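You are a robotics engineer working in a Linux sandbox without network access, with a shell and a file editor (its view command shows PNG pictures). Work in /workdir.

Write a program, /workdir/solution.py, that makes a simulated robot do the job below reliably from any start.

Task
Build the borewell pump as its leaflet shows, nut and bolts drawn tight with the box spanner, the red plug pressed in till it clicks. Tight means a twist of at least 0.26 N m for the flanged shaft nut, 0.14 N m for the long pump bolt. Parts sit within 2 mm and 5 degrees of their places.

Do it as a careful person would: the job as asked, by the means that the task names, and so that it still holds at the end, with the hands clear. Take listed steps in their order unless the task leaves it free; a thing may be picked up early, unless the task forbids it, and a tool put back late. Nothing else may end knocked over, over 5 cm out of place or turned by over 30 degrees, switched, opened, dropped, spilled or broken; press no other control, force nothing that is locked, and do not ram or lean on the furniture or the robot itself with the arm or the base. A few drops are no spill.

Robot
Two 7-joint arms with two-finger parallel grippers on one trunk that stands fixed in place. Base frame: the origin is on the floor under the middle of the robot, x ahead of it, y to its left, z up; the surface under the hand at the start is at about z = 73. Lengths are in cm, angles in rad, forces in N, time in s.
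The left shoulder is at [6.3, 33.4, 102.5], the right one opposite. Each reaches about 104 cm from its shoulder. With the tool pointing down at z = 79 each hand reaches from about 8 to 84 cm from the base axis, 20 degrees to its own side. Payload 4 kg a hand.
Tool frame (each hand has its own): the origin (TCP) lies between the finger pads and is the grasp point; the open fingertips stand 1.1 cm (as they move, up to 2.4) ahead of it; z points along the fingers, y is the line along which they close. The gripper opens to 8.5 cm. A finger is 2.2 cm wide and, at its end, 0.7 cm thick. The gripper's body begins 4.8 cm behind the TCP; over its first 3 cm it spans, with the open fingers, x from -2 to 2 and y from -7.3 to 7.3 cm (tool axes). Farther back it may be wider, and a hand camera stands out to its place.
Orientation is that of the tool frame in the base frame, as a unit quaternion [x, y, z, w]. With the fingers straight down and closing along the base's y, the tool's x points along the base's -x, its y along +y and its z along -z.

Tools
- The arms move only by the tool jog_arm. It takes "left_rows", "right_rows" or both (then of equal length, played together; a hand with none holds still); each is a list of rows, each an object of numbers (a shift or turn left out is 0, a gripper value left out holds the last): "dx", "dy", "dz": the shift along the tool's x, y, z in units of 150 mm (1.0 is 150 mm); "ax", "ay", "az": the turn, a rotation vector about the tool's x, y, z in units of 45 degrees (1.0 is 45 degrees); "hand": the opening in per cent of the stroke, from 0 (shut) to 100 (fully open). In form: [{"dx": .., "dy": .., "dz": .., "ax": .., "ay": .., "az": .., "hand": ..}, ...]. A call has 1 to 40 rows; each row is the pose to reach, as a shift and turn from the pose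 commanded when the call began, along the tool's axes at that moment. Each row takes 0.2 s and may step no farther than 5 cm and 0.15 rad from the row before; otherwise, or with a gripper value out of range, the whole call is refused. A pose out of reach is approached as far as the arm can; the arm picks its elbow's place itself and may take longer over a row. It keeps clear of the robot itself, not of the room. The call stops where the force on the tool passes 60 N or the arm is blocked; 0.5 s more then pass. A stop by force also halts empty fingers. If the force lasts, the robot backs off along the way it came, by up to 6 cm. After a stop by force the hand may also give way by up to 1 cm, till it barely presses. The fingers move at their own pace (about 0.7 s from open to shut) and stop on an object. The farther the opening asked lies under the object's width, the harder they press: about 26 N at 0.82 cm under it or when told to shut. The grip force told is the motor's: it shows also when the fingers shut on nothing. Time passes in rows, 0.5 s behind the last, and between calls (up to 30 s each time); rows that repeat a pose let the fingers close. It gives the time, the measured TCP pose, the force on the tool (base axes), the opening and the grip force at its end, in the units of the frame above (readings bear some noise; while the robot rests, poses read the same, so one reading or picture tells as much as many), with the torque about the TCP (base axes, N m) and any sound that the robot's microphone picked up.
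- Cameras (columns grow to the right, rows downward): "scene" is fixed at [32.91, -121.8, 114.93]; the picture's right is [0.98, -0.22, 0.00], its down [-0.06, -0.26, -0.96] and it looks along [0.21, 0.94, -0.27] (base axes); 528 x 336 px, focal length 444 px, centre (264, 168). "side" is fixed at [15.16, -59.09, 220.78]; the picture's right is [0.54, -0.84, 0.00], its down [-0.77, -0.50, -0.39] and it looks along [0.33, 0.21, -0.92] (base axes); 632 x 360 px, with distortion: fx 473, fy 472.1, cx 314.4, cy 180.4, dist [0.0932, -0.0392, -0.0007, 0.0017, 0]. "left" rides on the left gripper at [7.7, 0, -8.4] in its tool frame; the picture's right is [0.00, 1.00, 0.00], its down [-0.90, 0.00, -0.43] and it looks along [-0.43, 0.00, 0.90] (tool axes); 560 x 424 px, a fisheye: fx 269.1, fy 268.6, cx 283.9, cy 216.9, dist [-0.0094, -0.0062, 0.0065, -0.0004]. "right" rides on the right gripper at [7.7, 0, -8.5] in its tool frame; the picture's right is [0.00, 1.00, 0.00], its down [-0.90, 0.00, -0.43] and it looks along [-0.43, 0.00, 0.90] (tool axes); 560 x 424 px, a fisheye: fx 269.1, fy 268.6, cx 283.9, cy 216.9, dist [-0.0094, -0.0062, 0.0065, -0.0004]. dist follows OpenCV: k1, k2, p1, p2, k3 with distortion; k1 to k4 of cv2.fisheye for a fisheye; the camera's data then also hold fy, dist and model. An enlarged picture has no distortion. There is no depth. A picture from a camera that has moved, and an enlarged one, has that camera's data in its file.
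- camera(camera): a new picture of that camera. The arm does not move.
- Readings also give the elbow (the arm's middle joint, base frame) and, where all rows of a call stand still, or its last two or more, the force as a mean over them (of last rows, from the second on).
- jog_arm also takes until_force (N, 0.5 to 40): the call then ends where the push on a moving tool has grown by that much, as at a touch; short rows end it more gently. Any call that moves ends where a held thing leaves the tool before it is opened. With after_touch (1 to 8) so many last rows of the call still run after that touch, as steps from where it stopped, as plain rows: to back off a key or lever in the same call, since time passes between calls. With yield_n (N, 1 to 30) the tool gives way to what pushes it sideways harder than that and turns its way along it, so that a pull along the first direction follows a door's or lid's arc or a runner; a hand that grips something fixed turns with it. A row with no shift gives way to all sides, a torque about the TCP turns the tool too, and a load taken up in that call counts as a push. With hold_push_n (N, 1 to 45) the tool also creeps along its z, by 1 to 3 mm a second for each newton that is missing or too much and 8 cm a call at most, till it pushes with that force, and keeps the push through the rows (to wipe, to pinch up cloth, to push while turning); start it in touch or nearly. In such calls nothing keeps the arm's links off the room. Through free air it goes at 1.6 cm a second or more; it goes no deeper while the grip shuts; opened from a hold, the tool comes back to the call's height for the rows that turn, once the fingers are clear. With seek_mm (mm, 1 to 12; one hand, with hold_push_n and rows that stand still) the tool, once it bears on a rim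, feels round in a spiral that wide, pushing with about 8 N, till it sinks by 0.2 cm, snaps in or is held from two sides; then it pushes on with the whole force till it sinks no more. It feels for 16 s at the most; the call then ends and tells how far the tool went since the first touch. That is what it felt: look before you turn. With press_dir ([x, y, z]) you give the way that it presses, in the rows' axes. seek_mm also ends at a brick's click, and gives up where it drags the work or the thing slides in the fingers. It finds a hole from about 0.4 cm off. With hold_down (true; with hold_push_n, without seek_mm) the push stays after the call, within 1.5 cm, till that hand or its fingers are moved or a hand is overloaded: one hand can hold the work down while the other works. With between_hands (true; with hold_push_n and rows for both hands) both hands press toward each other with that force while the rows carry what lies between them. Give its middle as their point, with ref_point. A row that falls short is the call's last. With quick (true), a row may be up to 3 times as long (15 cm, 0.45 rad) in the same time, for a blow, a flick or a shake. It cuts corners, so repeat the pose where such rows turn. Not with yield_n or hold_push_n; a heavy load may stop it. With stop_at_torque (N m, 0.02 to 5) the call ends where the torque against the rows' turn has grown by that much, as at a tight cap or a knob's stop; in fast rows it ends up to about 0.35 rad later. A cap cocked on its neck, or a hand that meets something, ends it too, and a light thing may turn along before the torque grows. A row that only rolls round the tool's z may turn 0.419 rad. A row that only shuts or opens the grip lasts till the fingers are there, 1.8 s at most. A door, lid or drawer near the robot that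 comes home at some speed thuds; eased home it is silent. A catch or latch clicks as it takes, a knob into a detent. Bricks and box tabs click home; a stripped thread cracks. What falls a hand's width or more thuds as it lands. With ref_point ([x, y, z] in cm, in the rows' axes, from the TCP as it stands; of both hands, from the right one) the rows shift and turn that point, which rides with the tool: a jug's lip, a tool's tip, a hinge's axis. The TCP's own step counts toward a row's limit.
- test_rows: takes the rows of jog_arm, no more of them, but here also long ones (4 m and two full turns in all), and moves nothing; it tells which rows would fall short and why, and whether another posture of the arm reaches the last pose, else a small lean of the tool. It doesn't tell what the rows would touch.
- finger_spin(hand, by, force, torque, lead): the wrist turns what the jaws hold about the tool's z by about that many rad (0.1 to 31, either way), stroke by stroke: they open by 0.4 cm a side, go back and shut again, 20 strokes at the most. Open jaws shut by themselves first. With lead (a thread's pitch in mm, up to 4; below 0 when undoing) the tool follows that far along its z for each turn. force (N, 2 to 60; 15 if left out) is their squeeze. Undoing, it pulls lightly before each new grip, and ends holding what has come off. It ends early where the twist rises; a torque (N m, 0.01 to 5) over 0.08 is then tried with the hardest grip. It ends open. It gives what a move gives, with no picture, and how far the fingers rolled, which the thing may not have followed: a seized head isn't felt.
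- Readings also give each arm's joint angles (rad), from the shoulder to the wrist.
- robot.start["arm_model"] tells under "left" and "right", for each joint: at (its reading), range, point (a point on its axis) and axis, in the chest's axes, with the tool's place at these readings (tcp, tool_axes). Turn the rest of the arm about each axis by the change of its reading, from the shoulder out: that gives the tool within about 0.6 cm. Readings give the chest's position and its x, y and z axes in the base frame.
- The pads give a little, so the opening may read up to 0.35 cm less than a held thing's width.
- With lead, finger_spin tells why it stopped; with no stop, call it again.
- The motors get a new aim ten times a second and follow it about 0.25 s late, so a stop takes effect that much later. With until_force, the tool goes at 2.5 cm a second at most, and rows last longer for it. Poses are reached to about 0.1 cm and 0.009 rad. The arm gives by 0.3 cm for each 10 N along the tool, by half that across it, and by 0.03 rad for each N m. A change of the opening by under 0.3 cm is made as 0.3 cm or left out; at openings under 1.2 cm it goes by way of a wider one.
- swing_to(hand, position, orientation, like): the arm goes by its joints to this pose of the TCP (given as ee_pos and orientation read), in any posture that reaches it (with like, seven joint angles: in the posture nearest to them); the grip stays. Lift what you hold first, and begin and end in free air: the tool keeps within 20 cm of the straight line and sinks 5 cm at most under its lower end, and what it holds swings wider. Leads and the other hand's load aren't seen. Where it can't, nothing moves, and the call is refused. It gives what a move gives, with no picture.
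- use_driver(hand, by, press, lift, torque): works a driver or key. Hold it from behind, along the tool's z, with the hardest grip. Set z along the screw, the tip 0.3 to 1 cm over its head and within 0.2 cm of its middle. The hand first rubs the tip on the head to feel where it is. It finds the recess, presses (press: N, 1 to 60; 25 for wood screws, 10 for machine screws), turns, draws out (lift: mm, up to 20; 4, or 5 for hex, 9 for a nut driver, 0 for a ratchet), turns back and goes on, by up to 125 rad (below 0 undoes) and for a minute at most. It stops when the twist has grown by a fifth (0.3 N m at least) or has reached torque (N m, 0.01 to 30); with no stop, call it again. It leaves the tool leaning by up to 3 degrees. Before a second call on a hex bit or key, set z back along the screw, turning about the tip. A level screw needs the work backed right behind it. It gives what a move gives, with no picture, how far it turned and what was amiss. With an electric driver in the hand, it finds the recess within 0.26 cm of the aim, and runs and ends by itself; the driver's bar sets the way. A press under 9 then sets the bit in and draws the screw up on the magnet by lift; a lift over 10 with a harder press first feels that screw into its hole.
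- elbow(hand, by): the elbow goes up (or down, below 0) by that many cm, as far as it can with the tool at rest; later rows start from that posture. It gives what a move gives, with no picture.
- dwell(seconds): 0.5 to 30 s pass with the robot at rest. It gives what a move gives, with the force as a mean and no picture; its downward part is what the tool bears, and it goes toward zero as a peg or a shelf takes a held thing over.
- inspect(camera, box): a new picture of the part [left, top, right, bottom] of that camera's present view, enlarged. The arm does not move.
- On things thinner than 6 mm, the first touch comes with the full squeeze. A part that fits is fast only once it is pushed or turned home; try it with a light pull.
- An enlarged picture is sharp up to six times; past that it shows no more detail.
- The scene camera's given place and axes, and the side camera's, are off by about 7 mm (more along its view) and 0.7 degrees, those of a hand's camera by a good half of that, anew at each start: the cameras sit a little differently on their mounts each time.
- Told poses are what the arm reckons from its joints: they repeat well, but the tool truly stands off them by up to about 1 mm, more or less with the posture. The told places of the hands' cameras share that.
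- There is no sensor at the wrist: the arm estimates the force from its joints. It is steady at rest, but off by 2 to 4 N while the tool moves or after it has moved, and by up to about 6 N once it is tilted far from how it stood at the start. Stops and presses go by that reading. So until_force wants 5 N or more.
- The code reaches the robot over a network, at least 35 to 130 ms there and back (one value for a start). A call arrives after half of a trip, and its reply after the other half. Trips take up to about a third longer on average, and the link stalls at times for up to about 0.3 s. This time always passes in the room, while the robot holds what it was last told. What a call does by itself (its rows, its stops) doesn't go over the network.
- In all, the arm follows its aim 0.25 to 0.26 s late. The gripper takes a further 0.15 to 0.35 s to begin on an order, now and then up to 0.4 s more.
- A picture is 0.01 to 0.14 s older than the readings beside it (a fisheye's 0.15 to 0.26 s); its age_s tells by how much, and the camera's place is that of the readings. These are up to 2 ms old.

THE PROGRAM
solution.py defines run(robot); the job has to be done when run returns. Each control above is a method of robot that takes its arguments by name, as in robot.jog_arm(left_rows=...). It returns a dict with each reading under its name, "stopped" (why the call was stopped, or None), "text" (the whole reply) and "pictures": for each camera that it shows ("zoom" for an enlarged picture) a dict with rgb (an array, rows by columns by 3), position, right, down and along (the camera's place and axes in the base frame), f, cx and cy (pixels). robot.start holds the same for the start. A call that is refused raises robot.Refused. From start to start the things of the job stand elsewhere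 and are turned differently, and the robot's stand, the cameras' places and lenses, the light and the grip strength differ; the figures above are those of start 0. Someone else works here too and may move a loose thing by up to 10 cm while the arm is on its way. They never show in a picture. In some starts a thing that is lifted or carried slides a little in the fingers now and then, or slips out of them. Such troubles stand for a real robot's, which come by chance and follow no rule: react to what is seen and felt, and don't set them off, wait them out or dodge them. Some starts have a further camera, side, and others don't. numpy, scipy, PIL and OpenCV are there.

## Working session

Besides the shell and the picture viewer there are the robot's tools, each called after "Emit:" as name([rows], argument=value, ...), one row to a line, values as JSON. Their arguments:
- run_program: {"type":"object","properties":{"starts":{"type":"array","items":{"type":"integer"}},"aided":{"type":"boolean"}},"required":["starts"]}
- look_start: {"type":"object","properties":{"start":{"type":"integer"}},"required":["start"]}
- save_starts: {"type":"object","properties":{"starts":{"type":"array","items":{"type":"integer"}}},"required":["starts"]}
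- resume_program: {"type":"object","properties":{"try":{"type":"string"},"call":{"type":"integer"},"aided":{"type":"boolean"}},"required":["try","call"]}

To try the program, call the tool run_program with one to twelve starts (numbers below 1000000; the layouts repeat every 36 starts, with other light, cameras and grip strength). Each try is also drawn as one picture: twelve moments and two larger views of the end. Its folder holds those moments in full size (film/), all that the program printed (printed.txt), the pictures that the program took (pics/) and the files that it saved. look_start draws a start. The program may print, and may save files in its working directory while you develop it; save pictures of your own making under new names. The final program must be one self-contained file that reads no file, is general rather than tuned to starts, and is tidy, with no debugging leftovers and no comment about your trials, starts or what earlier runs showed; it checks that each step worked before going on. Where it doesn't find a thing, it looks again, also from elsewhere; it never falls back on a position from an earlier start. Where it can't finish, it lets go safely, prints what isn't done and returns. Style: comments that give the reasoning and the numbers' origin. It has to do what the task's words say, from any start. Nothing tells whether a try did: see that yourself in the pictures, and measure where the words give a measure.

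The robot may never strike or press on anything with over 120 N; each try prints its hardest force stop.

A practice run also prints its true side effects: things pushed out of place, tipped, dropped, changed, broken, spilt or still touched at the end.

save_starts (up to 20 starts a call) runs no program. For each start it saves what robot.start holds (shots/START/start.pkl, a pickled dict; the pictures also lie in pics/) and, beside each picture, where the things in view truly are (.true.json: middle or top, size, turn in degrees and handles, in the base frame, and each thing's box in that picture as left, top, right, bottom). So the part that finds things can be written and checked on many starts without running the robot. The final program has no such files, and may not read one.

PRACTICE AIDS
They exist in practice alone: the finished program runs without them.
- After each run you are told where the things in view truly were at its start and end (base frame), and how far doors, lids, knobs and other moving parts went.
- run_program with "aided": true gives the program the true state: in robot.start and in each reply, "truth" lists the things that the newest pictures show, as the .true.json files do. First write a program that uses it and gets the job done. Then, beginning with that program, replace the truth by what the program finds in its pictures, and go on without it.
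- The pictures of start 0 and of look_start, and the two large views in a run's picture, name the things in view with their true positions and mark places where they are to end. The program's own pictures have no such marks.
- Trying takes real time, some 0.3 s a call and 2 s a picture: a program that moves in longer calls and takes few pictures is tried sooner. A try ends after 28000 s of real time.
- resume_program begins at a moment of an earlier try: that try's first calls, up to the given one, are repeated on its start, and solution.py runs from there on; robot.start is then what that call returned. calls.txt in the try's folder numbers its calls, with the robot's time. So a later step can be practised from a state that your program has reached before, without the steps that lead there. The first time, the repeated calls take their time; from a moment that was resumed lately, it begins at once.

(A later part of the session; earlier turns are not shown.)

```bash
cd /workdir; for s in 85 17; do echo "=== $s"; awk '/^DROP/{buf=""} {buf=buf"\n"$0} END{print buf}' runs/074_start$s/log.txt | cut -c1-220 | head -70; done
```

```text
=== 85

DROP nut [-0.616 -0.632  6.047]
   plan nut cost 4.0 lean 0 turn 37
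  #362 examine NUT 0.16 d [ 0.4  -2.05  0.06  0.    0.   -9.68] sd [0.01 0.04 0.07 0.   0.   1.74]
   study nut 160:0.18:-69 161:0.18:-74 157:0.16:-82 177:0.15:-86 178:0.14:-92
  #366,370 study nut 0.18 tilt 160 mid [ 64.04 -11.3   73.62] low -0.02
   stock [('valv', 37.2, -41.0), ('bowl', 69.4, -28.4), ('bowl', 51.8, -39.6), ('bowl', 67.8, -37.4), ('bowl', 42.2, -61.4), ('head', 62.6, -45.0), ('impe', 56.0, -13.0), ('impe', 56.4, 0.2), ('impe', 44.0, 7.2), ('impe'
   plan nut cost 4.7 lean 0 turn -3
  #402 examine NUT 0.22 d [ 0.16  0.18 -0.01  0.    0.    0.18] sd [0.03 0.01 0.06 0.   0.   0.92]
   study nut 117:0.44:94 117:0.44:93 116:0.32:13 114:0.21:-57 178:0.19:-66
  #406,410 study nut 0.44 tilt 117 mid [ 60.43 -15.61  73.61] low -0.04
   study bowl 1:0.65:494 176:0.33:45 22:0.25:-66 20:0.24:-83 17:0.23:-92
  #414,418 study bowl 0.65 tilt 1 mid [ 69.44 -28.31  74.14] low -0.10
   turn right bowl tilt 0 -> 0 lean 20 -> 20 head 64 turn 90 at [ 41.253 -28.318] drop 0.0
   study nut 114:0.42:81 114:0.42:81 114:0.27:-20 114:0.26:-28 158:0.19:-64
  #431,435 study nut 0.42 tilt 114 mid [ 60.48 -15.62  73.5 ] low -0.19
   study impeller 0:0.72:181 0:0.72:180 179:0.38:37 179:0.37:34 16:0.30:-1
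  #439,443 study impeller 0.72 tilt 0 mid [ 55.89 -13.05  73.89] low -0.09
   turn right impeller tilt 0 -> 0 lean 10 -> 10 head 112 turn 90 at [ 33.972 -11.164] drop 0.0
   study nut 114:0.44:92 114:0.44:91 114:0.27:-20 64:0.25:-34 115:0.22:-56
  #456,460 study nut 0.44 tilt 114 mid [ 60.47 -15.6   73.54] low -0.14
   turn right nut tilt 114 -> 114 lean 10 -> 10 head 45 turn 90 at [55.936 -8.779] drop 0.0
   study nut 117:0.42:79 117:0.42:78 117:0.37:48 177:0.20:-60 177:0.19:-62
  #473,477 study nut 0.42 tilt 117 mid [55.94 -8.81 73.54] low -0.11
   turn right nut tilt 117 -> 15 lean -45 -> 57 head 115 turn -90 at [32.445  6.466] drop 1.5
   OFF [ 2.237 -1.596 -1.774  0.003  0.002  0.002] [ 1.574  1.143  0.058  1.395  0.761  1.339 -2.602] ['time_s: 1247.1', 'left_ee_pos: [42.39, 42.4, 112.49]'] ['chest position: [0.01, 0.01, 102.49]', 'chest axes: [[1.0, 
   plan nut cost 0.0 lean 13 turn 63
   TEST [ 1.57  1.14  0.06  1.4   0.76  1.34 -2.6 ] right hand would fall short: row 1, 2, 3 (row 1: the arm would meet the other arm; short by 1.5 cm and 0.0 rad; another posture of the arm reaches the last pose)
   OFF [ -4.194  69.417 -21.692  -0.      0.      1.251] [ 1.649  1.11   0.192  1.412  0.661  1.299 -2.517] ['time_s: 1248.7', 'left_ee_pos: [42.39, 42.39, 112.49]'] ['chest position: [0.01, 0.01, 102.49]', 'chest axes: 
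   TEST [ 1.65  1.11  0.19  1.41  0.66  1.3  -2.52] right hand would fall short: row 1, 2 (row 1: the arm would meet the other arm; short by 1.9 cm and 0.0 rad; another posture of the arm reaches the last pose)
   OFF [ -4.282  71.307 -22.647  -0.     -0.      1.285] [ 1.649  1.112  0.19   1.412  0.661  1.299 -2.517] ['time_s: 1249.6', 'left_ee_pos: [42.39, 42.39, 112.5]'] ['chest position: [0.01, 0.01, 102.49]', 'chest axes: [
   TEST [ 1.65  1.11  0.19  1.41  0.66  1.3  -2.52] right hand would fall short: row 1, 2 (row 1: the arm would meet the other arm; short by 2.0 cm and 0.0 rad; another posture of the arm reaches the last pose)
   OFF [ -4.292  71.311 -22.632  -0.      0.      1.285] [ 1.649  1.112  0.19   1.412  0.661  1.299 -2.517] ['time_s: 1250.4', 'left_ee_pos: [42.39, 42.39, 112.5]'] ['chest position: [0.01, 0.01, 102.49]', 'chest axes: [
   TEST [ 1.65  1.11  0.19  1.41  0.66  1.3  -2.52] right hand would fall short: row 1, 2 (row 1: the arm would meet the other arm; short by 2.0 cm and 0.0 rad; another posture of the arm reaches the last pose)
   OFF [ -4.292  71.311 -22.634  -0.      0.      1.285] [ 1.649  1.112  0.19   1.412  0.661  1.299 -2.517] ['time_s: 1251.3', 'left_ee_pos: [42.39, 42.39, 112.5]'] ['chest position: [0.01, 0.01, 102.49]', 'chest axes: [
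   plan nut cost 1.0 lean 0 turn 2
   TEST [ 1.65  1.11  0.19  1.41  0.66  1.3  -2.52] right hand would fall short: row 1, 2 (row 1: the arm would meet the other arm; short by 2.0 cm and 0.0 rad; another posture of the arm reaches the last pose)
   OFF [ -4.292  71.311 -22.634  -0.      0.      1.285] [ 1.649  1.112  0.19   1.412  0.661  1.299 -2.517] ['time_s: 1252.2', 'left_ee_pos: [42.39, 42.39, 112.5]'] ['chest position: [0.01, 0.01, 102.49]', 'chest axes: [
   TEST [ 1.65  1.11  0.19  1.41  0.66  1.3  -2.52] right hand would fall short: row 1, 2 (row 1: the arm would meet the other arm; short by 2.0 cm and 0.0 rad; another posture of the arm reaches the last pose)
   OFF [ -4.292  71.311 -22.634  -0.      0.      1.285] [ 1.649  1.112  0.19   1.412  0.661  1.299 -2.517] ['time_s: 1253.1', 'left_ee_pos: [42.39, 42.39, 112.5]'] ['chest position: [0.01, 0.01, 102.49]', 'chest axes: [
   TEST [ 1.65  1.11  0.19  1.41  0.66  1.3  -2.52] right hand would fall short: row 1, 2 (row 1: the arm would meet the other arm; short by 2.0 cm and 0.0 rad; another posture of the arm reaches the last pose)
   OFF [ -4.292  71.311 -22.634  -0.      0.      1.285] [ 1.649  1.112  0.19   1.412  0.661  1.299 -2.517] ['time_s: 1254.0', 'left_ee_pos: [42.39, 42.39, 112.5]'] ['chest position: [0.01, 0.01, 102.49]', 'chest axes: [
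   TEST [ 1.65  1.11  0.19  1.41  0.66  1.3  -2.52] right hand would fall short: row 1, 2 (row 1: the arm would meet the other arm; short by 2.0 cm and 0.0 rad; another posture of the arm reaches the last pose)
   OFF [ -4.292  71.311 -22.634  -0.      0.      1.285] [ 1.649  1.112  0.19   1.412  0.661  1.299 -2.517] ['time_s: 1254.8', 'left_ee_pos: [42.39, 42.39, 112.5]'] ['chest position: [0.01, 0.01, 102.49]', 'chest axes: [
   plan nut cost 3.2 lean -13 turn -59
   TEST [ 1.65  1.11  0.19  1.41  0.66  1.3  -2.52] right hand would fall short: row 1, 2 (row 1: the arm would meet the other arm; short by 2.0 cm and 0.0 rad; another posture of the arm reaches the last pose)
   OFF [ -4.292  71.311 -22.634  -0.      0.      1.285] [ 1.649  1.112  0.19   1.412  0.661  1.299 -2.517] ['time_s: 1255.9', 'left_ee_pos: [42.39, 42.39, 112.5]'] ['chest position: [0.01, 0.01, 102.49]', 'chest axes: [
   TEST [ 1.65  1.11  0.19  1.41  0.66  1.3  -2.52] right hand would fall short: row 1, 2 (row 1: the arm would meet the other arm; short by 2.0 cm and 0.0 rad; another posture of the arm reaches the last pose)
   OFF [ -4.292  71.311 -22.634  -0.      0.      1.285] [ 1.649  1.112  0.19   1.412  0.661  1.299 -2.517] ['time_s: 1256.7', 'left_ee_pos: [42.39, 42.39, 112.5]'] ['chest position: [0.01, 0.01, 102.49]', 'chest axes: [
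   TEST [ 1.65  1.11  0.19  1.41  0.66  1.3  -2.52] right hand would fall short: row 1, 2 (row 1: the arm would meet the other arm; short by 2.0 cm and 0.0 rad; another posture of the arm reaches the last pose)
   OFF [ -4.292  71.311 -22.634  -0.      0.      1.285] [ 1.649  1.112  0.19   1.412  0.661  1.299 -2.517] ['time_s: 1257.6', 'left_ee_pos: [42.39, 42.39, 112.5]'] ['chest position: [0.01, 0.01, 102.49]', 'chest axes: [
   TEST [ 1.65  1.11  0.19  1.41  0.66  1.3  -2.52] right hand would fall short: row 1, 2 (row 1: the arm would meet the other arm; short by 2.0 cm and 0.0 rad; another posture of the arm reaches the last pose)
   OFF [ -4.292  71.311 -22.634  -0.      0.      1.285] [ 1.649  1.112  0.19   1.412  0.661  1.299 -2.517] ['time_s: 1258.4', 'left_ee_pos: [42.39, 42.39, 112.5]'] ['chest position: [0.01, 0.01, 102.49]', 'chest axes: [
   plan nut cost 4.2 lean -13 turn -117
   TEST [ 1.65  1.11  0.19  1.41  0.66  1.3  -2.52] right hand would fall short: row 1, 2 (row 1: the arm would meet the other arm; short by 2.0 cm and 0.0 rad; another posture of the arm reaches the last pose)
   OFF [ -4.292  71.311 -22.634  -0.      0.      1.285] [ 1.649  1.112  0.19   1.412  0.661  1.299 -2.517] ['time_s: 1259.4', 'left_ee_pos: [42.39, 42.39, 112.5]'] ['chest position: [0.01, 0.01, 102.49]', 'chest axes: [
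   TEST [ 1.65  1.11  0.19  1.41  0.66  1.3  -2.52] right hand would fall short: row 1, 2 (row 1: the arm would meet the other arm; short by 2.0 cm and 0.0 rad; another posture of the arm reaches the last pose)
   OFF [ -4.292  71.311 -22.634  -0.      0.      1.285] [ 1.649  1.112  0.19   1.412  0.661  1.299 -2.517] ['time_s: 1260.2', 'left_ee_pos: [42.39, 42.39, 112.5]'] ['chest position: [0.01, 0.01, 102.49]', 'chest axes: [
   TEST [ 1.65  1.11  0.19  1.41  0.66  1.3  -2.52] right hand would fall short: row 1, 2 (row 1: the arm would meet the other arm; short by 2.0 cm and 0.0 rad; another posture of the arm reaches the last pose)
   OFF [ -4.292  71.311 -22.634  -0.      0.      1.285] [ 1.649  1.112  0.19   1.412  0.661  1.299 -2.517] ['time_s: 1261.1', 'left_ee_pos: [42.39, 42.39, 112.5]'] ['chest position: [0.01, 0.01, 102.49]', 'chest axes: [
   TEST [ 1.65  1.11  0.19  1.41  0.66  1.3  -2.52] right hand would fall short: row 1, 2 (row 1: the arm would meet the other arm; short by 2.0 cm and 0.0 rad; another posture of the arm reaches the last pose)
   OFF [ -4.292  71.311 -22.634  -0.      0.      1.285] [ 1.649  1.112  0.19   1.412  0.661  1.299 -2.517] ['time_s: 1261.9', 'left_ee_pos: [42.39, 42.39, 112.5]'] ['chest position: [0.01, 0.01, 102.49]', 'chest axes: [
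   plan nut cost 5.6 lean 13 turn 121
   TEST [ 1.65  1.11  0.19  1.41  0.66  1.3  -2.52] right hand would fall short: row 1, 2, 33, 34, 35, 36 (row 1: the arm would meet the other arm; short by 1.9 cm and 0.0 rad; another posture of the arm reaches the last
   OFF [ -4.292  71.311 -22.634  -0.      0.      1.285] [ 1.649  1.112  0.19   1.412  0.661  1.299 -2.517] ['time_s: 1262.9', 'left_ee_pos: [42.39, 42.39, 112.5]'] ['chest position: [0.01, 0.01, 102.49]', 'chest axes: [
   TEST [ 1.65  1.11  0.19  1.41  0.66  1.3  -2.52] right hand would fall short: row 1, 2, 33, 34, 35, 36 (row 1: the arm would meet the other arm; short by 1.9 cm and 0.0 rad; another posture of the arm reaches the last
   OFF [ -4.292  71.311 -22.634  -0.      0.      1.285] [ 1.649  1.112  0.19   1.412  0.661  1.299 -2.517] ['time_s: 1263.8', 'left_ee_pos: [42.39, 42.39, 112.5]'] ['chest position: [0.01, 0.01, 102.49]', 'chest axes: [
   TEST [ 1.65  1.11  0.19  1.41  0.66  1.3  -2.52] right hand would fall short: row 1, 2, 33, 34, 35, 36 (row 1: the arm would meet the other arm; short by 1.9 cm and 0.0 rad; another posture of the arm reaches the last
   OFF [ -4.292  71.311 -22.634  -0.      0.      1.285] [ 1.649  1.112  0.19   1.412  0.661  1.299 -2.517] ['time_s: 1264.6', 'left_ee_pos: [42.39, 42.39, 112.5]'] ['chest position: [0.01, 0.01, 102.49]', 'chest axes: [
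   TEST [ 1.65  1.11  0.19  1.41  0.66  1.3  -2.52] right hand would fall short: row 1, 2, 33, 34, 35, 36 (row 1: the arm would meet the other arm; short by 1.9 cm and 0.0 rad; another posture of the arm reaches the last
=== 17

DROP nut [-1.534 -2.85   5.375]
   plan nut cost 4.0 lean 0 turn 36
  #351 examine NUT 0.19 d [ 0.28  0.4  -0.01  0.    0.    9.41] sd [0.02 0.03 0.07 0.   0.   0.92]
   study nut 142:0.25:-32 142:0.25:-34 159:0.23:-44 162:0.22:-46 160:0.21:-58
  #355,359 study nut 0.25 tilt 142 mid [ 63.92 -11.17  72.89] low -0.80
   stock [('valv', 52.8, -47.0), ('bowl', 40.4, -52.2), ('bowl', 36.2, -21.8), ('bowl', 45.2, -23.0), ('bowl', 30.4, 25.8), ('head', 47.4, -35.0), ('impe', 55.0, 7.2), ('impe', 49.0, -7.8), ('impe', 38.4, -4.0), ('impe',
   plan nut cost 3.7 lean 0 turn 53
  #391 examine NUT 0.21 d [ 0.32 -0.17  0.02  0.    0.   18.69] sd [0.01 0.03 0.06 0.   0.   1.19]
   study nut 117:0.50:131 61:0.23:-48 115:0.21:-53 115:0.21:-57 39:0.21:-58
  #395,399 study nut 0.50 tilt 117 mid [ 59.78 -12.18  73.58] low -0.08
   turn right nut tilt 117 -> 15 lean -45 -> 57 head 122 turn -90 at [33.065  6.306] drop 1.5
   OFF [ 2.259 -1.528 -1.727  0.001 -0.005  0.005] [ 1.59   1.155  0.098  1.389  0.747  1.33  -2.587] ['time_s: 989.8', 'left_ee_pos: [42.04, 42.52, 112.45]'] ['chest position: [-0.01, 0.0, 102.46]', 'chest axes: [[1.0, 
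   plan nut cost 0.1 lean 13 turn 64
   TEST [ 1.59  1.16  0.1   1.39  0.75  1.33 -2.59] right hand would fall short: row 1, 2, 3 (row 1: the arm would meet the other arm; short by 1.4 cm and 0.0 rad; another posture of the arm reaches the last pose)
   OFF [ -4.085  69.782 -23.121   0.001   0.002   1.249] [ 1.592  1.147  0.098  1.393  0.747  1.333 -2.581] ['time_s: 990.8', 'left_ee_pos: [42.04, 42.52, 112.45]'] ['chest position: [-0.01, 0.0, 102.46]', 'chest axes: [
   TEST [ 1.59  1.15  0.1   1.39  0.75  1.33 -2.58] right hand would fall short: row 1, 2, 3 (row 1: the arm would meet the other arm; short by 1.7 cm and 0.0 rad; another posture of the arm reaches the last pose)
   OFF [ -4.032  69.747 -23.198   0.     -0.      1.252] [ 1.592  1.147  0.098  1.391  0.747  1.335 -2.581] ['time_s: 991.7', 'left_ee_pos: [42.04, 42.52, 112.45]'] ['chest position: [-0.01, 0.0, 102.46]', 'chest axes: [
   TEST [ 1.59  1.15  0.1   1.39  0.75  1.34 -2.58] right hand would fall short: row 1, 2, 3 (row 1: the arm would meet the other arm; short by 1.7 cm and 0.0 rad; another posture of the arm reaches the last pose)
   OFF [ -4.029  69.741 -23.198   0.      0.      1.252] [ 1.592  1.147  0.098  1.391  0.747  1.335 -2.581] ['time_s: 992.6', 'left_ee_pos: [42.04, 42.52, 112.45]'] ['chest position: [-0.01, 0.0, 102.46]', 'chest axes: [
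   TEST [ 1.59  1.15  0.1   1.39  0.75  1.34 -2.58] right hand would fall short: row 1, 2, 3 (row 1: the arm would meet the other arm; short by 1.7 cm and 0.0 rad; another posture of the arm reaches the last pose)
   OFF [ -4.029  69.751 -23.198   0.      0.      1.252] [ 1.592  1.147  0.098  1.391  0.747  1.335 -2.581] ['time_s: 993.5', 'left_ee_pos: [42.04, 42.52, 112.45]'] ['chest position: [-0.01, 0.0, 102.46]', 'chest axes: [
   plan nut cost 1.0 lean 1 turn 3
   TEST [ 1.59  1.15  0.1   1.39  0.75  1.34 -2.58] right hand would fall short: row 1, 2, 3 (row 1: the arm would meet the other arm; short by 1.7 cm and 0.0 rad; another posture of the arm reaches the last pose)
   OFF [ -4.027  69.737 -23.198   0.     -0.      1.253] [ 1.592  1.147  0.098  1.391  0.747  1.335 -2.581] ['time_s: 994.5', 'left_ee_pos: [42.04, 42.52, 112.45]'] ['chest position: [-0.01, 0.0, 102.46]', 'chest axes: [
   TEST [ 1.59  1.15  0.1   1.39  0.75  1.34 -2.58] right hand would fall short: row 1, 2, 3 (row 1: the arm would meet the other arm; short by 1.7 cm and 0.0 rad; another posture of the arm reaches the last pose)
   OFF [ -4.029  69.741 -23.198   0.      0.      1.252] [ 1.592  1.147  0.098  1.391  0.747  1.335 -2.581] ['time_s: 995.4', 'left_ee_pos: [42.04, 42.52, 112.45]'] ['chest position: [-0.01, 0.0, 102.46]', 'chest axes: [
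   TEST [ 1.59  1.15  0.1   1.39  0.75  1.34 -2.58] right hand would fall short: row 1, 2, 3 (row 1: the arm would meet the other arm; short by 1.7 cm and 0.0 rad; another posture of the arm reaches the last pose)
   OFF [ -4.029  69.741 -23.198   0.      0.      1.252] [ 1.592  1.147  0.098  1.391  0.747  1.335 -2.581] ['time_s: 996.3', 'left_ee_pos: [42.04, 42.52, 112.45]'] ['chest position: [-0.01, 0.0, 102.46]', 'chest axes: [
   TEST [ 1.59  1.15  0.1   1.39  0.75  1.34 -2.58] right hand would fall short: row 1, 2, 3 (row 1: the arm would meet the other arm; short by 1.7 cm and 0.0 rad; another posture of the arm reaches the last pose)
   OFF [ -4.029  69.741 -23.198   0.      0.      1.252] [ 1.592  1.147  0.098  1.391  0.747  1.335 -2.581] ['time_s: 997.2', 'left_ee_pos: [42.04, 42.52, 112.45]'] ['chest position: [-0.01, 0.0, 102.46]', 'chest axes: [
   plan nut cost 3.2 lean -13 turn -58
   TEST [ 1.59  1.15  0.1   1.39  0.75  1.34 -2.58] right hand would fall short: row 1, 2, 3 (row 1: the arm would meet the other arm; short by 1.7 cm and 0.0 rad; another posture of the arm reaches the last pose)
   OFF [ -4.029  69.741 -23.198   0.      0.      1.252] [ 1.592  1.147  0.098  1.391  0.747  1.335 -2.581] ['time_s: 998.3', 'left_ee_pos: [42.04, 42.52, 112.45]'] ['chest position: [-0.01, 0.0, 102.46]', 'chest axes: [
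   TEST [ 1.59  1.15  0.1   1.39  0.75  1.34 -2.58] right hand would fall short: row 1, 2, 3 (row 1: the arm would meet the other arm; short by 1.7 cm and 0.0 rad; another posture of the arm reaches the last pose)
   OFF [ -4.029  69.751 -23.198   0.      0.      1.252] [ 1.592  1.147  0.098  1.391  0.747  1.335 -2.581] ['time_s: 999.3', 'left_ee_pos: [42.04, 42.52, 112.45]'] ['chest position: [-0.01, 0.0, 102.46]', 'chest axes: [
   TEST [ 1.59  1.15  0.1   1.39  0.75  1.34 -2.58] right hand would fall short: row 1, 2, 3 (row 1: the arm would meet the other arm; short by 1.7 cm and 0.0 rad; another posture of the arm reaches the last pose)
   OFF [ -4.027  69.737 -23.198   0.     -0.      1.253] [ 1.592  1.147  0.098  1.391  0.747  1.335 -2.581] ['time_s: 1000.2', 'left_ee_pos: [42.04, 42.52, 112.45]'] ['chest position: [-0.01, 0.0, 102.46]', 'chest axes: 
   TEST [ 1.59  1.15  0.1   1.39  0.75  1.34 -2.58] right hand would fall short: row 1, 2, 3 (row 1: the arm would meet the other arm; short by 1.7 cm and 0.0 rad; another posture of the arm reaches the last pose)
   OFF [ -4.029  69.741 -23.198   0.      0.      1.252] [ 1.592  1.147  0.098  1.391  0.747  1.335 -2.581] ['time_s: 1001.1', 'left_ee_pos: [42.04, 42.52, 112.45]'] ['chest position: [-0.01, 0.0, 102.46]', 'chest axes: 
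   plan nut cost 4.2 lean -13 turn -116
   TEST [ 1.59  1.15  0.1   1.39  0.75  1.34 -2.58] right hand would fall short: row 1, 2, 3 (row 1: the arm would meet the other arm; short by 1.7 cm and 0.0 rad; another posture of the arm reaches the last pose)
   OFF [ -4.029  69.741 -23.198   0.      0.      1.252] [ 1.592  1.147  0.098  1.391  0.747  1.335 -2.581] ['time_s: 1002.0', 'left_ee_pos: [42.04, 42.52, 112.45]'] ['chest position: [-0.01, 0.0, 102.46]', 'chest axes: 
   TEST [ 1.59  1.15  0.1   1.39  0.75  1.34 -2.58] right hand would fall short: row 1, 2, 3 (row 1: the arm would meet the other arm; short by 1.7 cm and 0.0 rad; another posture of the arm reaches the last pose)
   OFF [ -4.029  69.741 -23.198   0.      0.      1.252] [ 1.592  1.147  0.098  1.391  0.747  1.335 -2.581] ['time_s: 1003.0', 'left_ee_pos: [42.04, 42.52, 112.45]'] ['chest position: [-0.01, 0.0, 102.46]', 'chest axes: 
   TEST [ 1.59  1.15  0.1   1.39  0.75  1.34 -2.58] right hand would fall short: row 1, 2, 3 (row 1: the arm would meet the other arm; short by 1.7 cm and 0.0 rad; another posture of the arm reaches the last pose)
   OFF [ -4.029  69.741 -23.198   0.      0.      1.252] [ 1.592  1.147  0.098  1.391  0.747  1.335 -2.581] ['time_s: 1003.9', 'left_ee_pos: [42.04, 42.52, 112.45]'] ['chest position: [-0.01, 0.0, 102.46]', 'chest axes: 
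   TEST [ 1.59  1.15  0.1   1.39  0.75  1.34 -2.58] right hand would fall short: row 1, 2, 3 (row 1: the arm would meet the other arm; short by 1.7 cm and 0.0 rad; another posture of the arm reaches the last pose)
   OFF [ -4.029  69.741 -23.198   0.      0.      1.252] [ 1.592  1.147  0.098  1.391  0.747  1.335 -2.581] ['time_s: 1004.8', 'left_ee_pos: [42.04, 42.52, 112.45]'] ['chest position: [-0.01, 0.0, 102.46]', 'chest axes: 
   plan nut cost 5.9 lean 13 turn 122
   TEST [ 1.59  1.15  0.1   1.39  0.75  1.34 -2.58] right hand would fall short: row 1, 2, 3, 34, 35, 36 (row 1: the arm would meet the other arm; short by 1.7 cm and 0.0 rad; another posture of the arm reaches the last 
   OFF [ -4.029  69.751 -23.198   0.      0.      1.252] [ 1.592  1.147  0.098  1.391  0.747  1.335 -2.581] ['time_s: 1005.8', 'left_ee_pos: [42.04, 42.52, 112.45]'] ['chest position: [-0.01, 0.0, 102.46]', 'chest axes: 
   TEST [ 1.59  1.15  0.1   1.39  0.75  1.34 -2.58] right hand would fall short: row 1, 2, 3, 34, 35, 36 (row 1: the arm would meet the other arm; short by 1.7 cm and 0.0 rad; another posture of the arm reaches the last 
   OFF [ -4.027  69.747 -23.198   0.     -0.      1.253] [ 1.592  1.147  0.098  1.391  0.747  1.335 -2.581] ['time_s: 1006.7', 'left_ee_pos: [42.04, 42.52, 112.45]'] ['chest position: [-0.01, 0.0, 102.46]', 'chest axes: 
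   TEST [ 1.59  1.15  0.1   1.39  0.75  1.34 -2.58] right hand would fall short: row 1, 2, 3, 34, 35, 36 (row 1: the arm would meet the other arm; short by 1.7 cm and 0.0 rad; another posture of the arm reaches the last 
   OFF [ -4.027  69.737 -23.198   0.     -0.      1.253] [ 1.592  1.147  0.098  1.391  0.747  1.335 -2.581] ['time_s: 1007.6', 'left_ee_pos: [42.04, 42.52, 112.45]'] ['chest position: [-0.01, 0.0, 102.46]', 'chest axes: 
   TEST [ 1.59  1.15  0.1   1.39  0.75  1.34 -2.58] right hand would fall short: row 1, 2, 3, 34, 35, 36 (row 1: the arm would meet the other arm; short by 1.7 cm and 0.0 rad; another posture of the arm reaches the last 
   OFF [ -4.029  69.741 -23.198   0.      0.      1.252] [ 1.592  1.147  0.098  1.391  0.747  1.335 -2.581] ['time_s: 1008.6', 'left_ee_pos: [42.04, 42.52, 112.45]'] ['chest position: [-0.01, 0.0, 102.46]', 'chest axes: 
   plan nut cost 6.1 lean 13 turn 64
   TEST [ 1.59  1.15  0.1   1.39  0.75  1.34 -2.58] right hand would fall short: row 1, 2, 3 (row 1: the arm would meet the other arm; short by 1.7 cm and 0.0 rad; another posture of the arm reaches the last pose)
   OFF [ -4.029  69.741 -23.198   0.      0.      1.252] [ 1.592  1.147  0.098  1.391  0.747  1.335 -2.581] ['time_s: 1009.6', 'left_ee_pos: [42.04, 42.52, 112.45]'] ['chest position: [-0.01, 0.0, 102.46]', 'chest axes: 
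   TEST [ 1.59  1.15  0.1   1.39  0.75  1.34 -2.58] right hand would fall short: row 1, 2, 3 (row 1: the arm would meet the other arm; short by 1.7 cm and 0.0 rad; another posture of the arm reaches the last pose)
   OFF [ -4.029  69.741 -23.198   0.      0.      1.252] [ 1.592  1.147  0.098  1.391  0.747  1.335 -2.581] ['time_s: 1010.5', 'left_ee_pos: [42.04, 42.52, 112.45]'] ['chest position: [-0.01, 0.0, 102.46]', 'chest axes: 
   TEST [ 1.59  1.15  0.1   1.39  0.75  1.34 -2.58] right hand would fall short: row 1, 2, 3 (row 1: the arm would meet the other arm; short by 1.7 cm and 0.0 rad; another posture of the arm reaches the last pose)
   OFF [ -4.029  69.741 -23.198   0.      0.      1.252] [ 1.592  1.147  0.098  1.391  0.747  1.335 -2.581] ['time_s: 1011.4', 'left_ee_pos: [42.04, 42.52, 112.45]'] ['chest position: [-0.01, 0.0, 102.46]', 'chest axes: 
   TEST [ 1.59  1.15  0.1   1.39  0.75  1.34 -2.58] right hand would fall short: row 1, 2, 3 (row 1: the arm would meet the other arm; short by 1.7 cm and 0.0 rad; another posture of the arm reaches the last pose)
   OFF [ -4.029  69.751 -23.198   0.      0.      1.252] [ 1.592  1.147  0.098  1.391  0.747  1.335 -2.581] ['time_s: 1012.3', 'left_ee_pos: [42.04, 42.52, 112.45]'] ['chest position: [-0.01, 0.0, 102.46]', 'chest axes: 
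   plan nut cost 7.0 lean 1 turn 3
   TEST [ 1.59  1.15  0.1   1.39  0.75  1.34 -2.58] right hand would fall short: row 1, 2, 3 (row 1: the arm would meet the other arm; short by 1.7 cm and 0.0 rad; another posture of the arm reaches the last pose)
   OFF [ -4.027  69.747 -23.198   0.     -0.      1.253] [ 1.592  1.147  0.098  1.391  0.747  1.335 -2.581] ['time_s: 1013.3', 'left_ee_pos: [42.04, 42.52, 112.45]'] ['chest position: [-0.01, 0.0, 102.46]', 'chest axes: 
```

```bash
cd /workdir; wc -l src/*; cat src/h_arm.py
```

```text
   115 src/a_head.py
   325 src/b_vision.py
   200 src/c_shapes.py
   171 src/d_hand.py
    34 src/e_calib.py
   198 src/f_survey.py
    92 src/g_room.py
   193 src/h_arm.py
   197 src/h_picker.py
   186 src/i_finder.py
   249 src/i_fitter.py
   291 src/j_build.py
    12 src/k_run.py
  2263 total


# ---------------------------------------------------------------- moving among the things

EASY = 60 * DEG  # Turned so far from straight out, a leaning hand keeps the wrist clear of its limits.
HOVER = 6.0  # The hand looks at a thing from this far over its grasp.
ABOUT = 125 * DEG  # A hand that leans away from its camera is turned so far; then the arm has reach to spare.


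class Arm(Hand):
    """A hand that finds its way through the room, with or without a load."""

    def __init__(self, robot, side, room):
        super().__init__(robot, side)
        self.room = room
        self.load = None  # What the fingers hold, with its pose in the tool frame.
        self.taken = None  # The same thing as it stood before it was picked up.
        self.held = 0.0  # The jaws' opening on it.
        self.shunned = []  # Poses that have just failed.

    def body(self, pose, points):
        """The given points of the tool, and the underside of the forearm, at this pose."""
        wrist = pose.p - WRIST * pose.R[:, 2]
        line = wrist + np.outer(np.arange(0, FOREARM, 1.2), unit(self.shoulder - wrist))
        across = unit(np.cross(self.shoulder - wrist, UP))
        return np.vstack([pose(points)] + [line + 4 * side * across - 5.5 * UP for side in (-1, 0, 1)])

    def awkward(self, pose):
        """A cost for the arm's posture at a pose; infinite out of reach."""
        bend = self.bend(pose)
        if bend is None:
            return math.inf
        turn = (self.heading(pose) - self.bearing(pose.p)) * self.inward
        easy = EASY if pose.R[2, 0] > -0.15 else ABOUT
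        failures = sum(math.dist(pose.p, other.p) < 8 and (pose.R * other.R).sum() > 2.85 for other in self.shunned)
        return abs(turn - easy) + 5 * max(0.4 - bend, 0) + 10 * max(abs(turn) - easy - 35 * DEG, 0) + 6 * failures

    def station(self, bearing, distance, height=35.0):
        """The tool pose for a picture straight down, from a place given from the shoulder."""
        eye = self.shoulder + distance * level(bearing)
        return self.aimed(np.r_[eye[:2], self.room.table + height], bearing + EASY * self.inward)

    def facing(self, point, distance, turn, lean):
        """The tool pose whose camera has a point in the middle of its picture, this far off."""
        R = hand_axes(self.bearing(point) + turn * self.inward, lean)
        return Pose(point - R @ self.mount([0, 0, distance]), R)

    def vantages(self, thing, point, distance, earlier):
        """Two tool poses with a free view of a thing, if possible other than the earlier views: one as
        steep and close as can be, and one from some 40 degrees off that, for a long thing to its side."""
        tops, points, free = self.room.heights(1.0, 1.0, None if thing.kind in LONG else thing), hand_skin(STROKE), []
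        for extra, lean, turn in itertools.product((0, 5, 12, 22), (25, 40, 55, 70, -10), range(-90, 121, 30)):
            pose = self.facing(point, distance + extra, turn * DEG, lean * DEG)
            if self.awkward(pose) < 4 and self.room.shortfall(tops, self.body(pose, points)) <= 0:
                ray = pose.R @ self.mount.R[:, 2]
                hidden = self.room.shortfall(tops, point - np.outer(np.arange(3, distance, 0.5), ray)) > 0
                had = any(ray @ view.cam.R[:, 2] > 0.95 for view in earlier)
                free.append((extra + 2 * self.awkward(pose) + 30 * hidden + 15 * had, ray, pose))
        if not free:
            raise Blocked(f'the {thing.kind.name} lies where the camera cannot go')
        _, steep, first = min(free, key=lambda way: way[0] + 20 * math.acos(min(-way[1][2], 1)))
        length = thing.pose.R[:, 2] * (thing.kind in LONG)
        return first, min(free, key=lambda way: way[0] + 60 * abs(way[1] @ steep - math.cos(40 * DEG))
                          + 20 * abs((way[1] - steep) @ length))[2]

    @property
    def berth(self):
        """A pose out to the arm's own side, clear of the work and of the other arm."""
        return self.station(-20 * DEG * self.inward, 45, 42)

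    def route(self, start, goal, opening, load, but=None, test=None):
        """Poses from start to goal that keep 1.5 cm from everything `but` one thing, and pass over
        the tallest loose part anywhere, since these may have been moved. None if they are not
        well within reach, or fail the given test of that."""
        points = hand_skin(opening)
        if load is not None:
            points = np.vstack([points, load.hull])
        # Where the straight way is out of reach, it bows in toward the shoulder or backs out
        # toward the wrist; as a last resort it passes things closely, and slowly.
        bows = [(0, 0), (6, 0), (12, 0), (20, 0), (0, 12), (0, 20)]
        maps = {margin: self.room.heights(margin, HEAD.height + 1.2, but) for margin in (1.5, 0.4)}
        for (margin, tops), (inward, back) in itertools.product(maps.items(), bows):
            corners = [start, *(end.moved(-inward * level(self.bearing(end.p)) - back * end.R[:, 2] * [1, 1, 0])
                                for end in (start, goal) if inward or back), goal]
            line = [start] + [pose for a, b in zip(corners, corners[1:]) for pose in self.glide(a, b, 2.0)]
            need = np.array([pose.p[2] + self.room.shortfall(tops, self.body(pose, points)) for pose in line])
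            # A load stays as low as it may, so that it has not far to fall.
            need = np.maximum(need, [pose.p[2] for pose in line] if load is None else min(start.p[2], goal.p[2]))
            need = np.maximum(need, np.maximum(np.r_[need[1:], 0], np.r_[0, need[:-1]]))
            need[0], need[-1] = max(need[0], start.p[2]), max(need[-1], goal.p[2])
            need = np.minimum(np.maximum.accumulate(need), np.maximum.accumulate(need[::-1])[::-1])
            stops = [start] + [pose.moved((z - pose.p[2]) * UP) for pose, z in zip(line, need)] + [goal]
            if test(stops) if test else all(self.bend(pose) is not None for pose in stops[1:]):
                # The repeated poses at both ends let the lagging arm finish rising before it sets off.
                return [pose for a, b in zip(stops, stops[1:])
                        for pose in self.glide(a, b, 1 + margin) + [b] * (a is start or b is stops[-2])]
        return None

    def aloft(self, pose):
        """The pose brought high up and out to the arm's own side, with the same axes toward the arm."""
        bearing = -30 * DEG * self.inward
        R = about_z(bearing - self.bearing(pose.p)) @ pose.R
        for distance in (50, 44, 38, 32):
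            place = self.shoulder + distance * level(bearing) + WRIST * R[:, 2]
            high = Pose([*place[:2], self.room.table + 33], R)
            if self.bend(high):
                return high
        return self.berth

    def unwind(self, goal):
        """Over many moves the arm lets its elbow sink to one side or its wrist flip over, till
        joints run to their ends. High over everything it swings back to a plain posture."""
        self.carry(self.route(self.pose, self.aloft(self.pose), self.width, self.load) or [])
        if self.pose.p[2] > self.room.table + 28:
            self.swing(self.posture(self.aloft(goal), self.posture(goal)))

    @property
    def wound(self):
        """Whether the arm has drifted far from the plain posture for its pose."""
        _, shoulder, elbow, _, roll, bend, _ = self.joints
        odd = shoulder < -0.1 or abs(elbow) > 1.3 or abs(roll) > 1.9 or bend < 0
        return odd and np.abs(self.posture(self.pose) - self.joints).max() > 1.0

    def travel(self, goal, opening=None):
        """Goes to a pose by a clear way, in a posture that can also go on down from there."""
        for onward in ([goal.moved(-HOVER * UP)], [], [], []):
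            way = self.pose, goal, max(self.width, opening or 0), self.load
            poses = self.route(*way) or self.route(*way, test=self.reaches)
            if poses is None:
                break
            if not self.reaches(poses + onward):
                self.unwind(goal)
            elif not self.carry(poses, opening):
                self.ease(self.pose.moved(4 * UP), 1.0)
            elif onward and self.load is None and self.wound:
                print('   wound', self.joints.round(2))  # DBG
                self.unwind(goal)
            else:
                return
        self.shunned.append(goal)
        raise Blocked('there is no clear way for the arm')

    def carry(self, poses, opening=None, **options):
        """Plays the poses, and notices when the jaws close in on where the load was."""
        arrived = self.follow(poses, opening, **options)
        if self.load is not None and (self.said('left the tool') or self.width < self.held - min(0.5, self.held / 2)):
            self.load, self.taken.begun = None, True
            self.room.dropped.add(self.taken.kind)
            self.room.things.append(self.taken)  # The first place to look for it is where it came from.
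            raise Slipped(f'the {self.taken.kind.name} keeps slipping out of the fingers')
        return arrived

    def ease(self, goal, step=0.3, **options):
        return self.carry(self.glide(self.pose, goal, step), **options)

    def delivery(self, held, target, period):
        """The easiest tool pose that brings a held thing to its target, or to one that looks the same."""
        poses = [target @ Pose([0, 0, 0], about_z(turn)) @ held.inv()
                 for turn in np.arange(0, 2 * math.pi - 0.01, period or 5 * DEG)]
        return min(poses, key=self.awkward)

    def upright(self, target, period):
        """The tool pose that puts the load at the target, with the least turn about its axis
        that makes the two agree but for multiples of `period`."""
        pose = self.pose @ self.load.pose
        turn = (target.inv() @ Pose(pose.p, swing_onto(pose.R[:, 2], UP) @ pose.R)).yaw
        if period:
            turn -= wrap(turn, period)
        return target @ Pose([0, 0, 0], about_z(turn)) @ self.load.pose.inv()

    def lower(self, goal, force=10):
        """Brings the load over its goal and down, till it touches; gives how far it is short."""
        load = self.load.pose
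        self.ease(goal.moved(((self.pose @ load).p[2] - (goal @ load).p[2]) * UP), 1.0)
        self.ease(goal, until_force=force)
        print('   short %.2f' % ((self.measured @ load).p[2] - (goal @ load).p[2]), self.force)  # DBG
        return (self.measured @ load).p[2] - (goal @ load).p[2]

    def caught(self):
        """A light pull tells whether the load has taken on its thread; the arm gives 2 mm at 7 N."""
        start = self.pose
        free = self.ease(start.moved(0.45 * UP), 0.1, until_force=7)
        print('   pull', free, self.force, self.measured.p[2] - start.p[2])  # DBG
        if not free:
            self.ease(start)
        return not free

    def let_go(self, place, **state):
        """Opens the jaws round the load, which now stands at this place."""
        kind, self.load = self.load.kind, None
        self.grip(kind.width + 0.55 if kind in (WASHER, BOLT) else self.held + 1.0)  # These two have walls close by.
        self.room.things.append(Thing(kind, place, **state))
        return self.room.things[-1]
```

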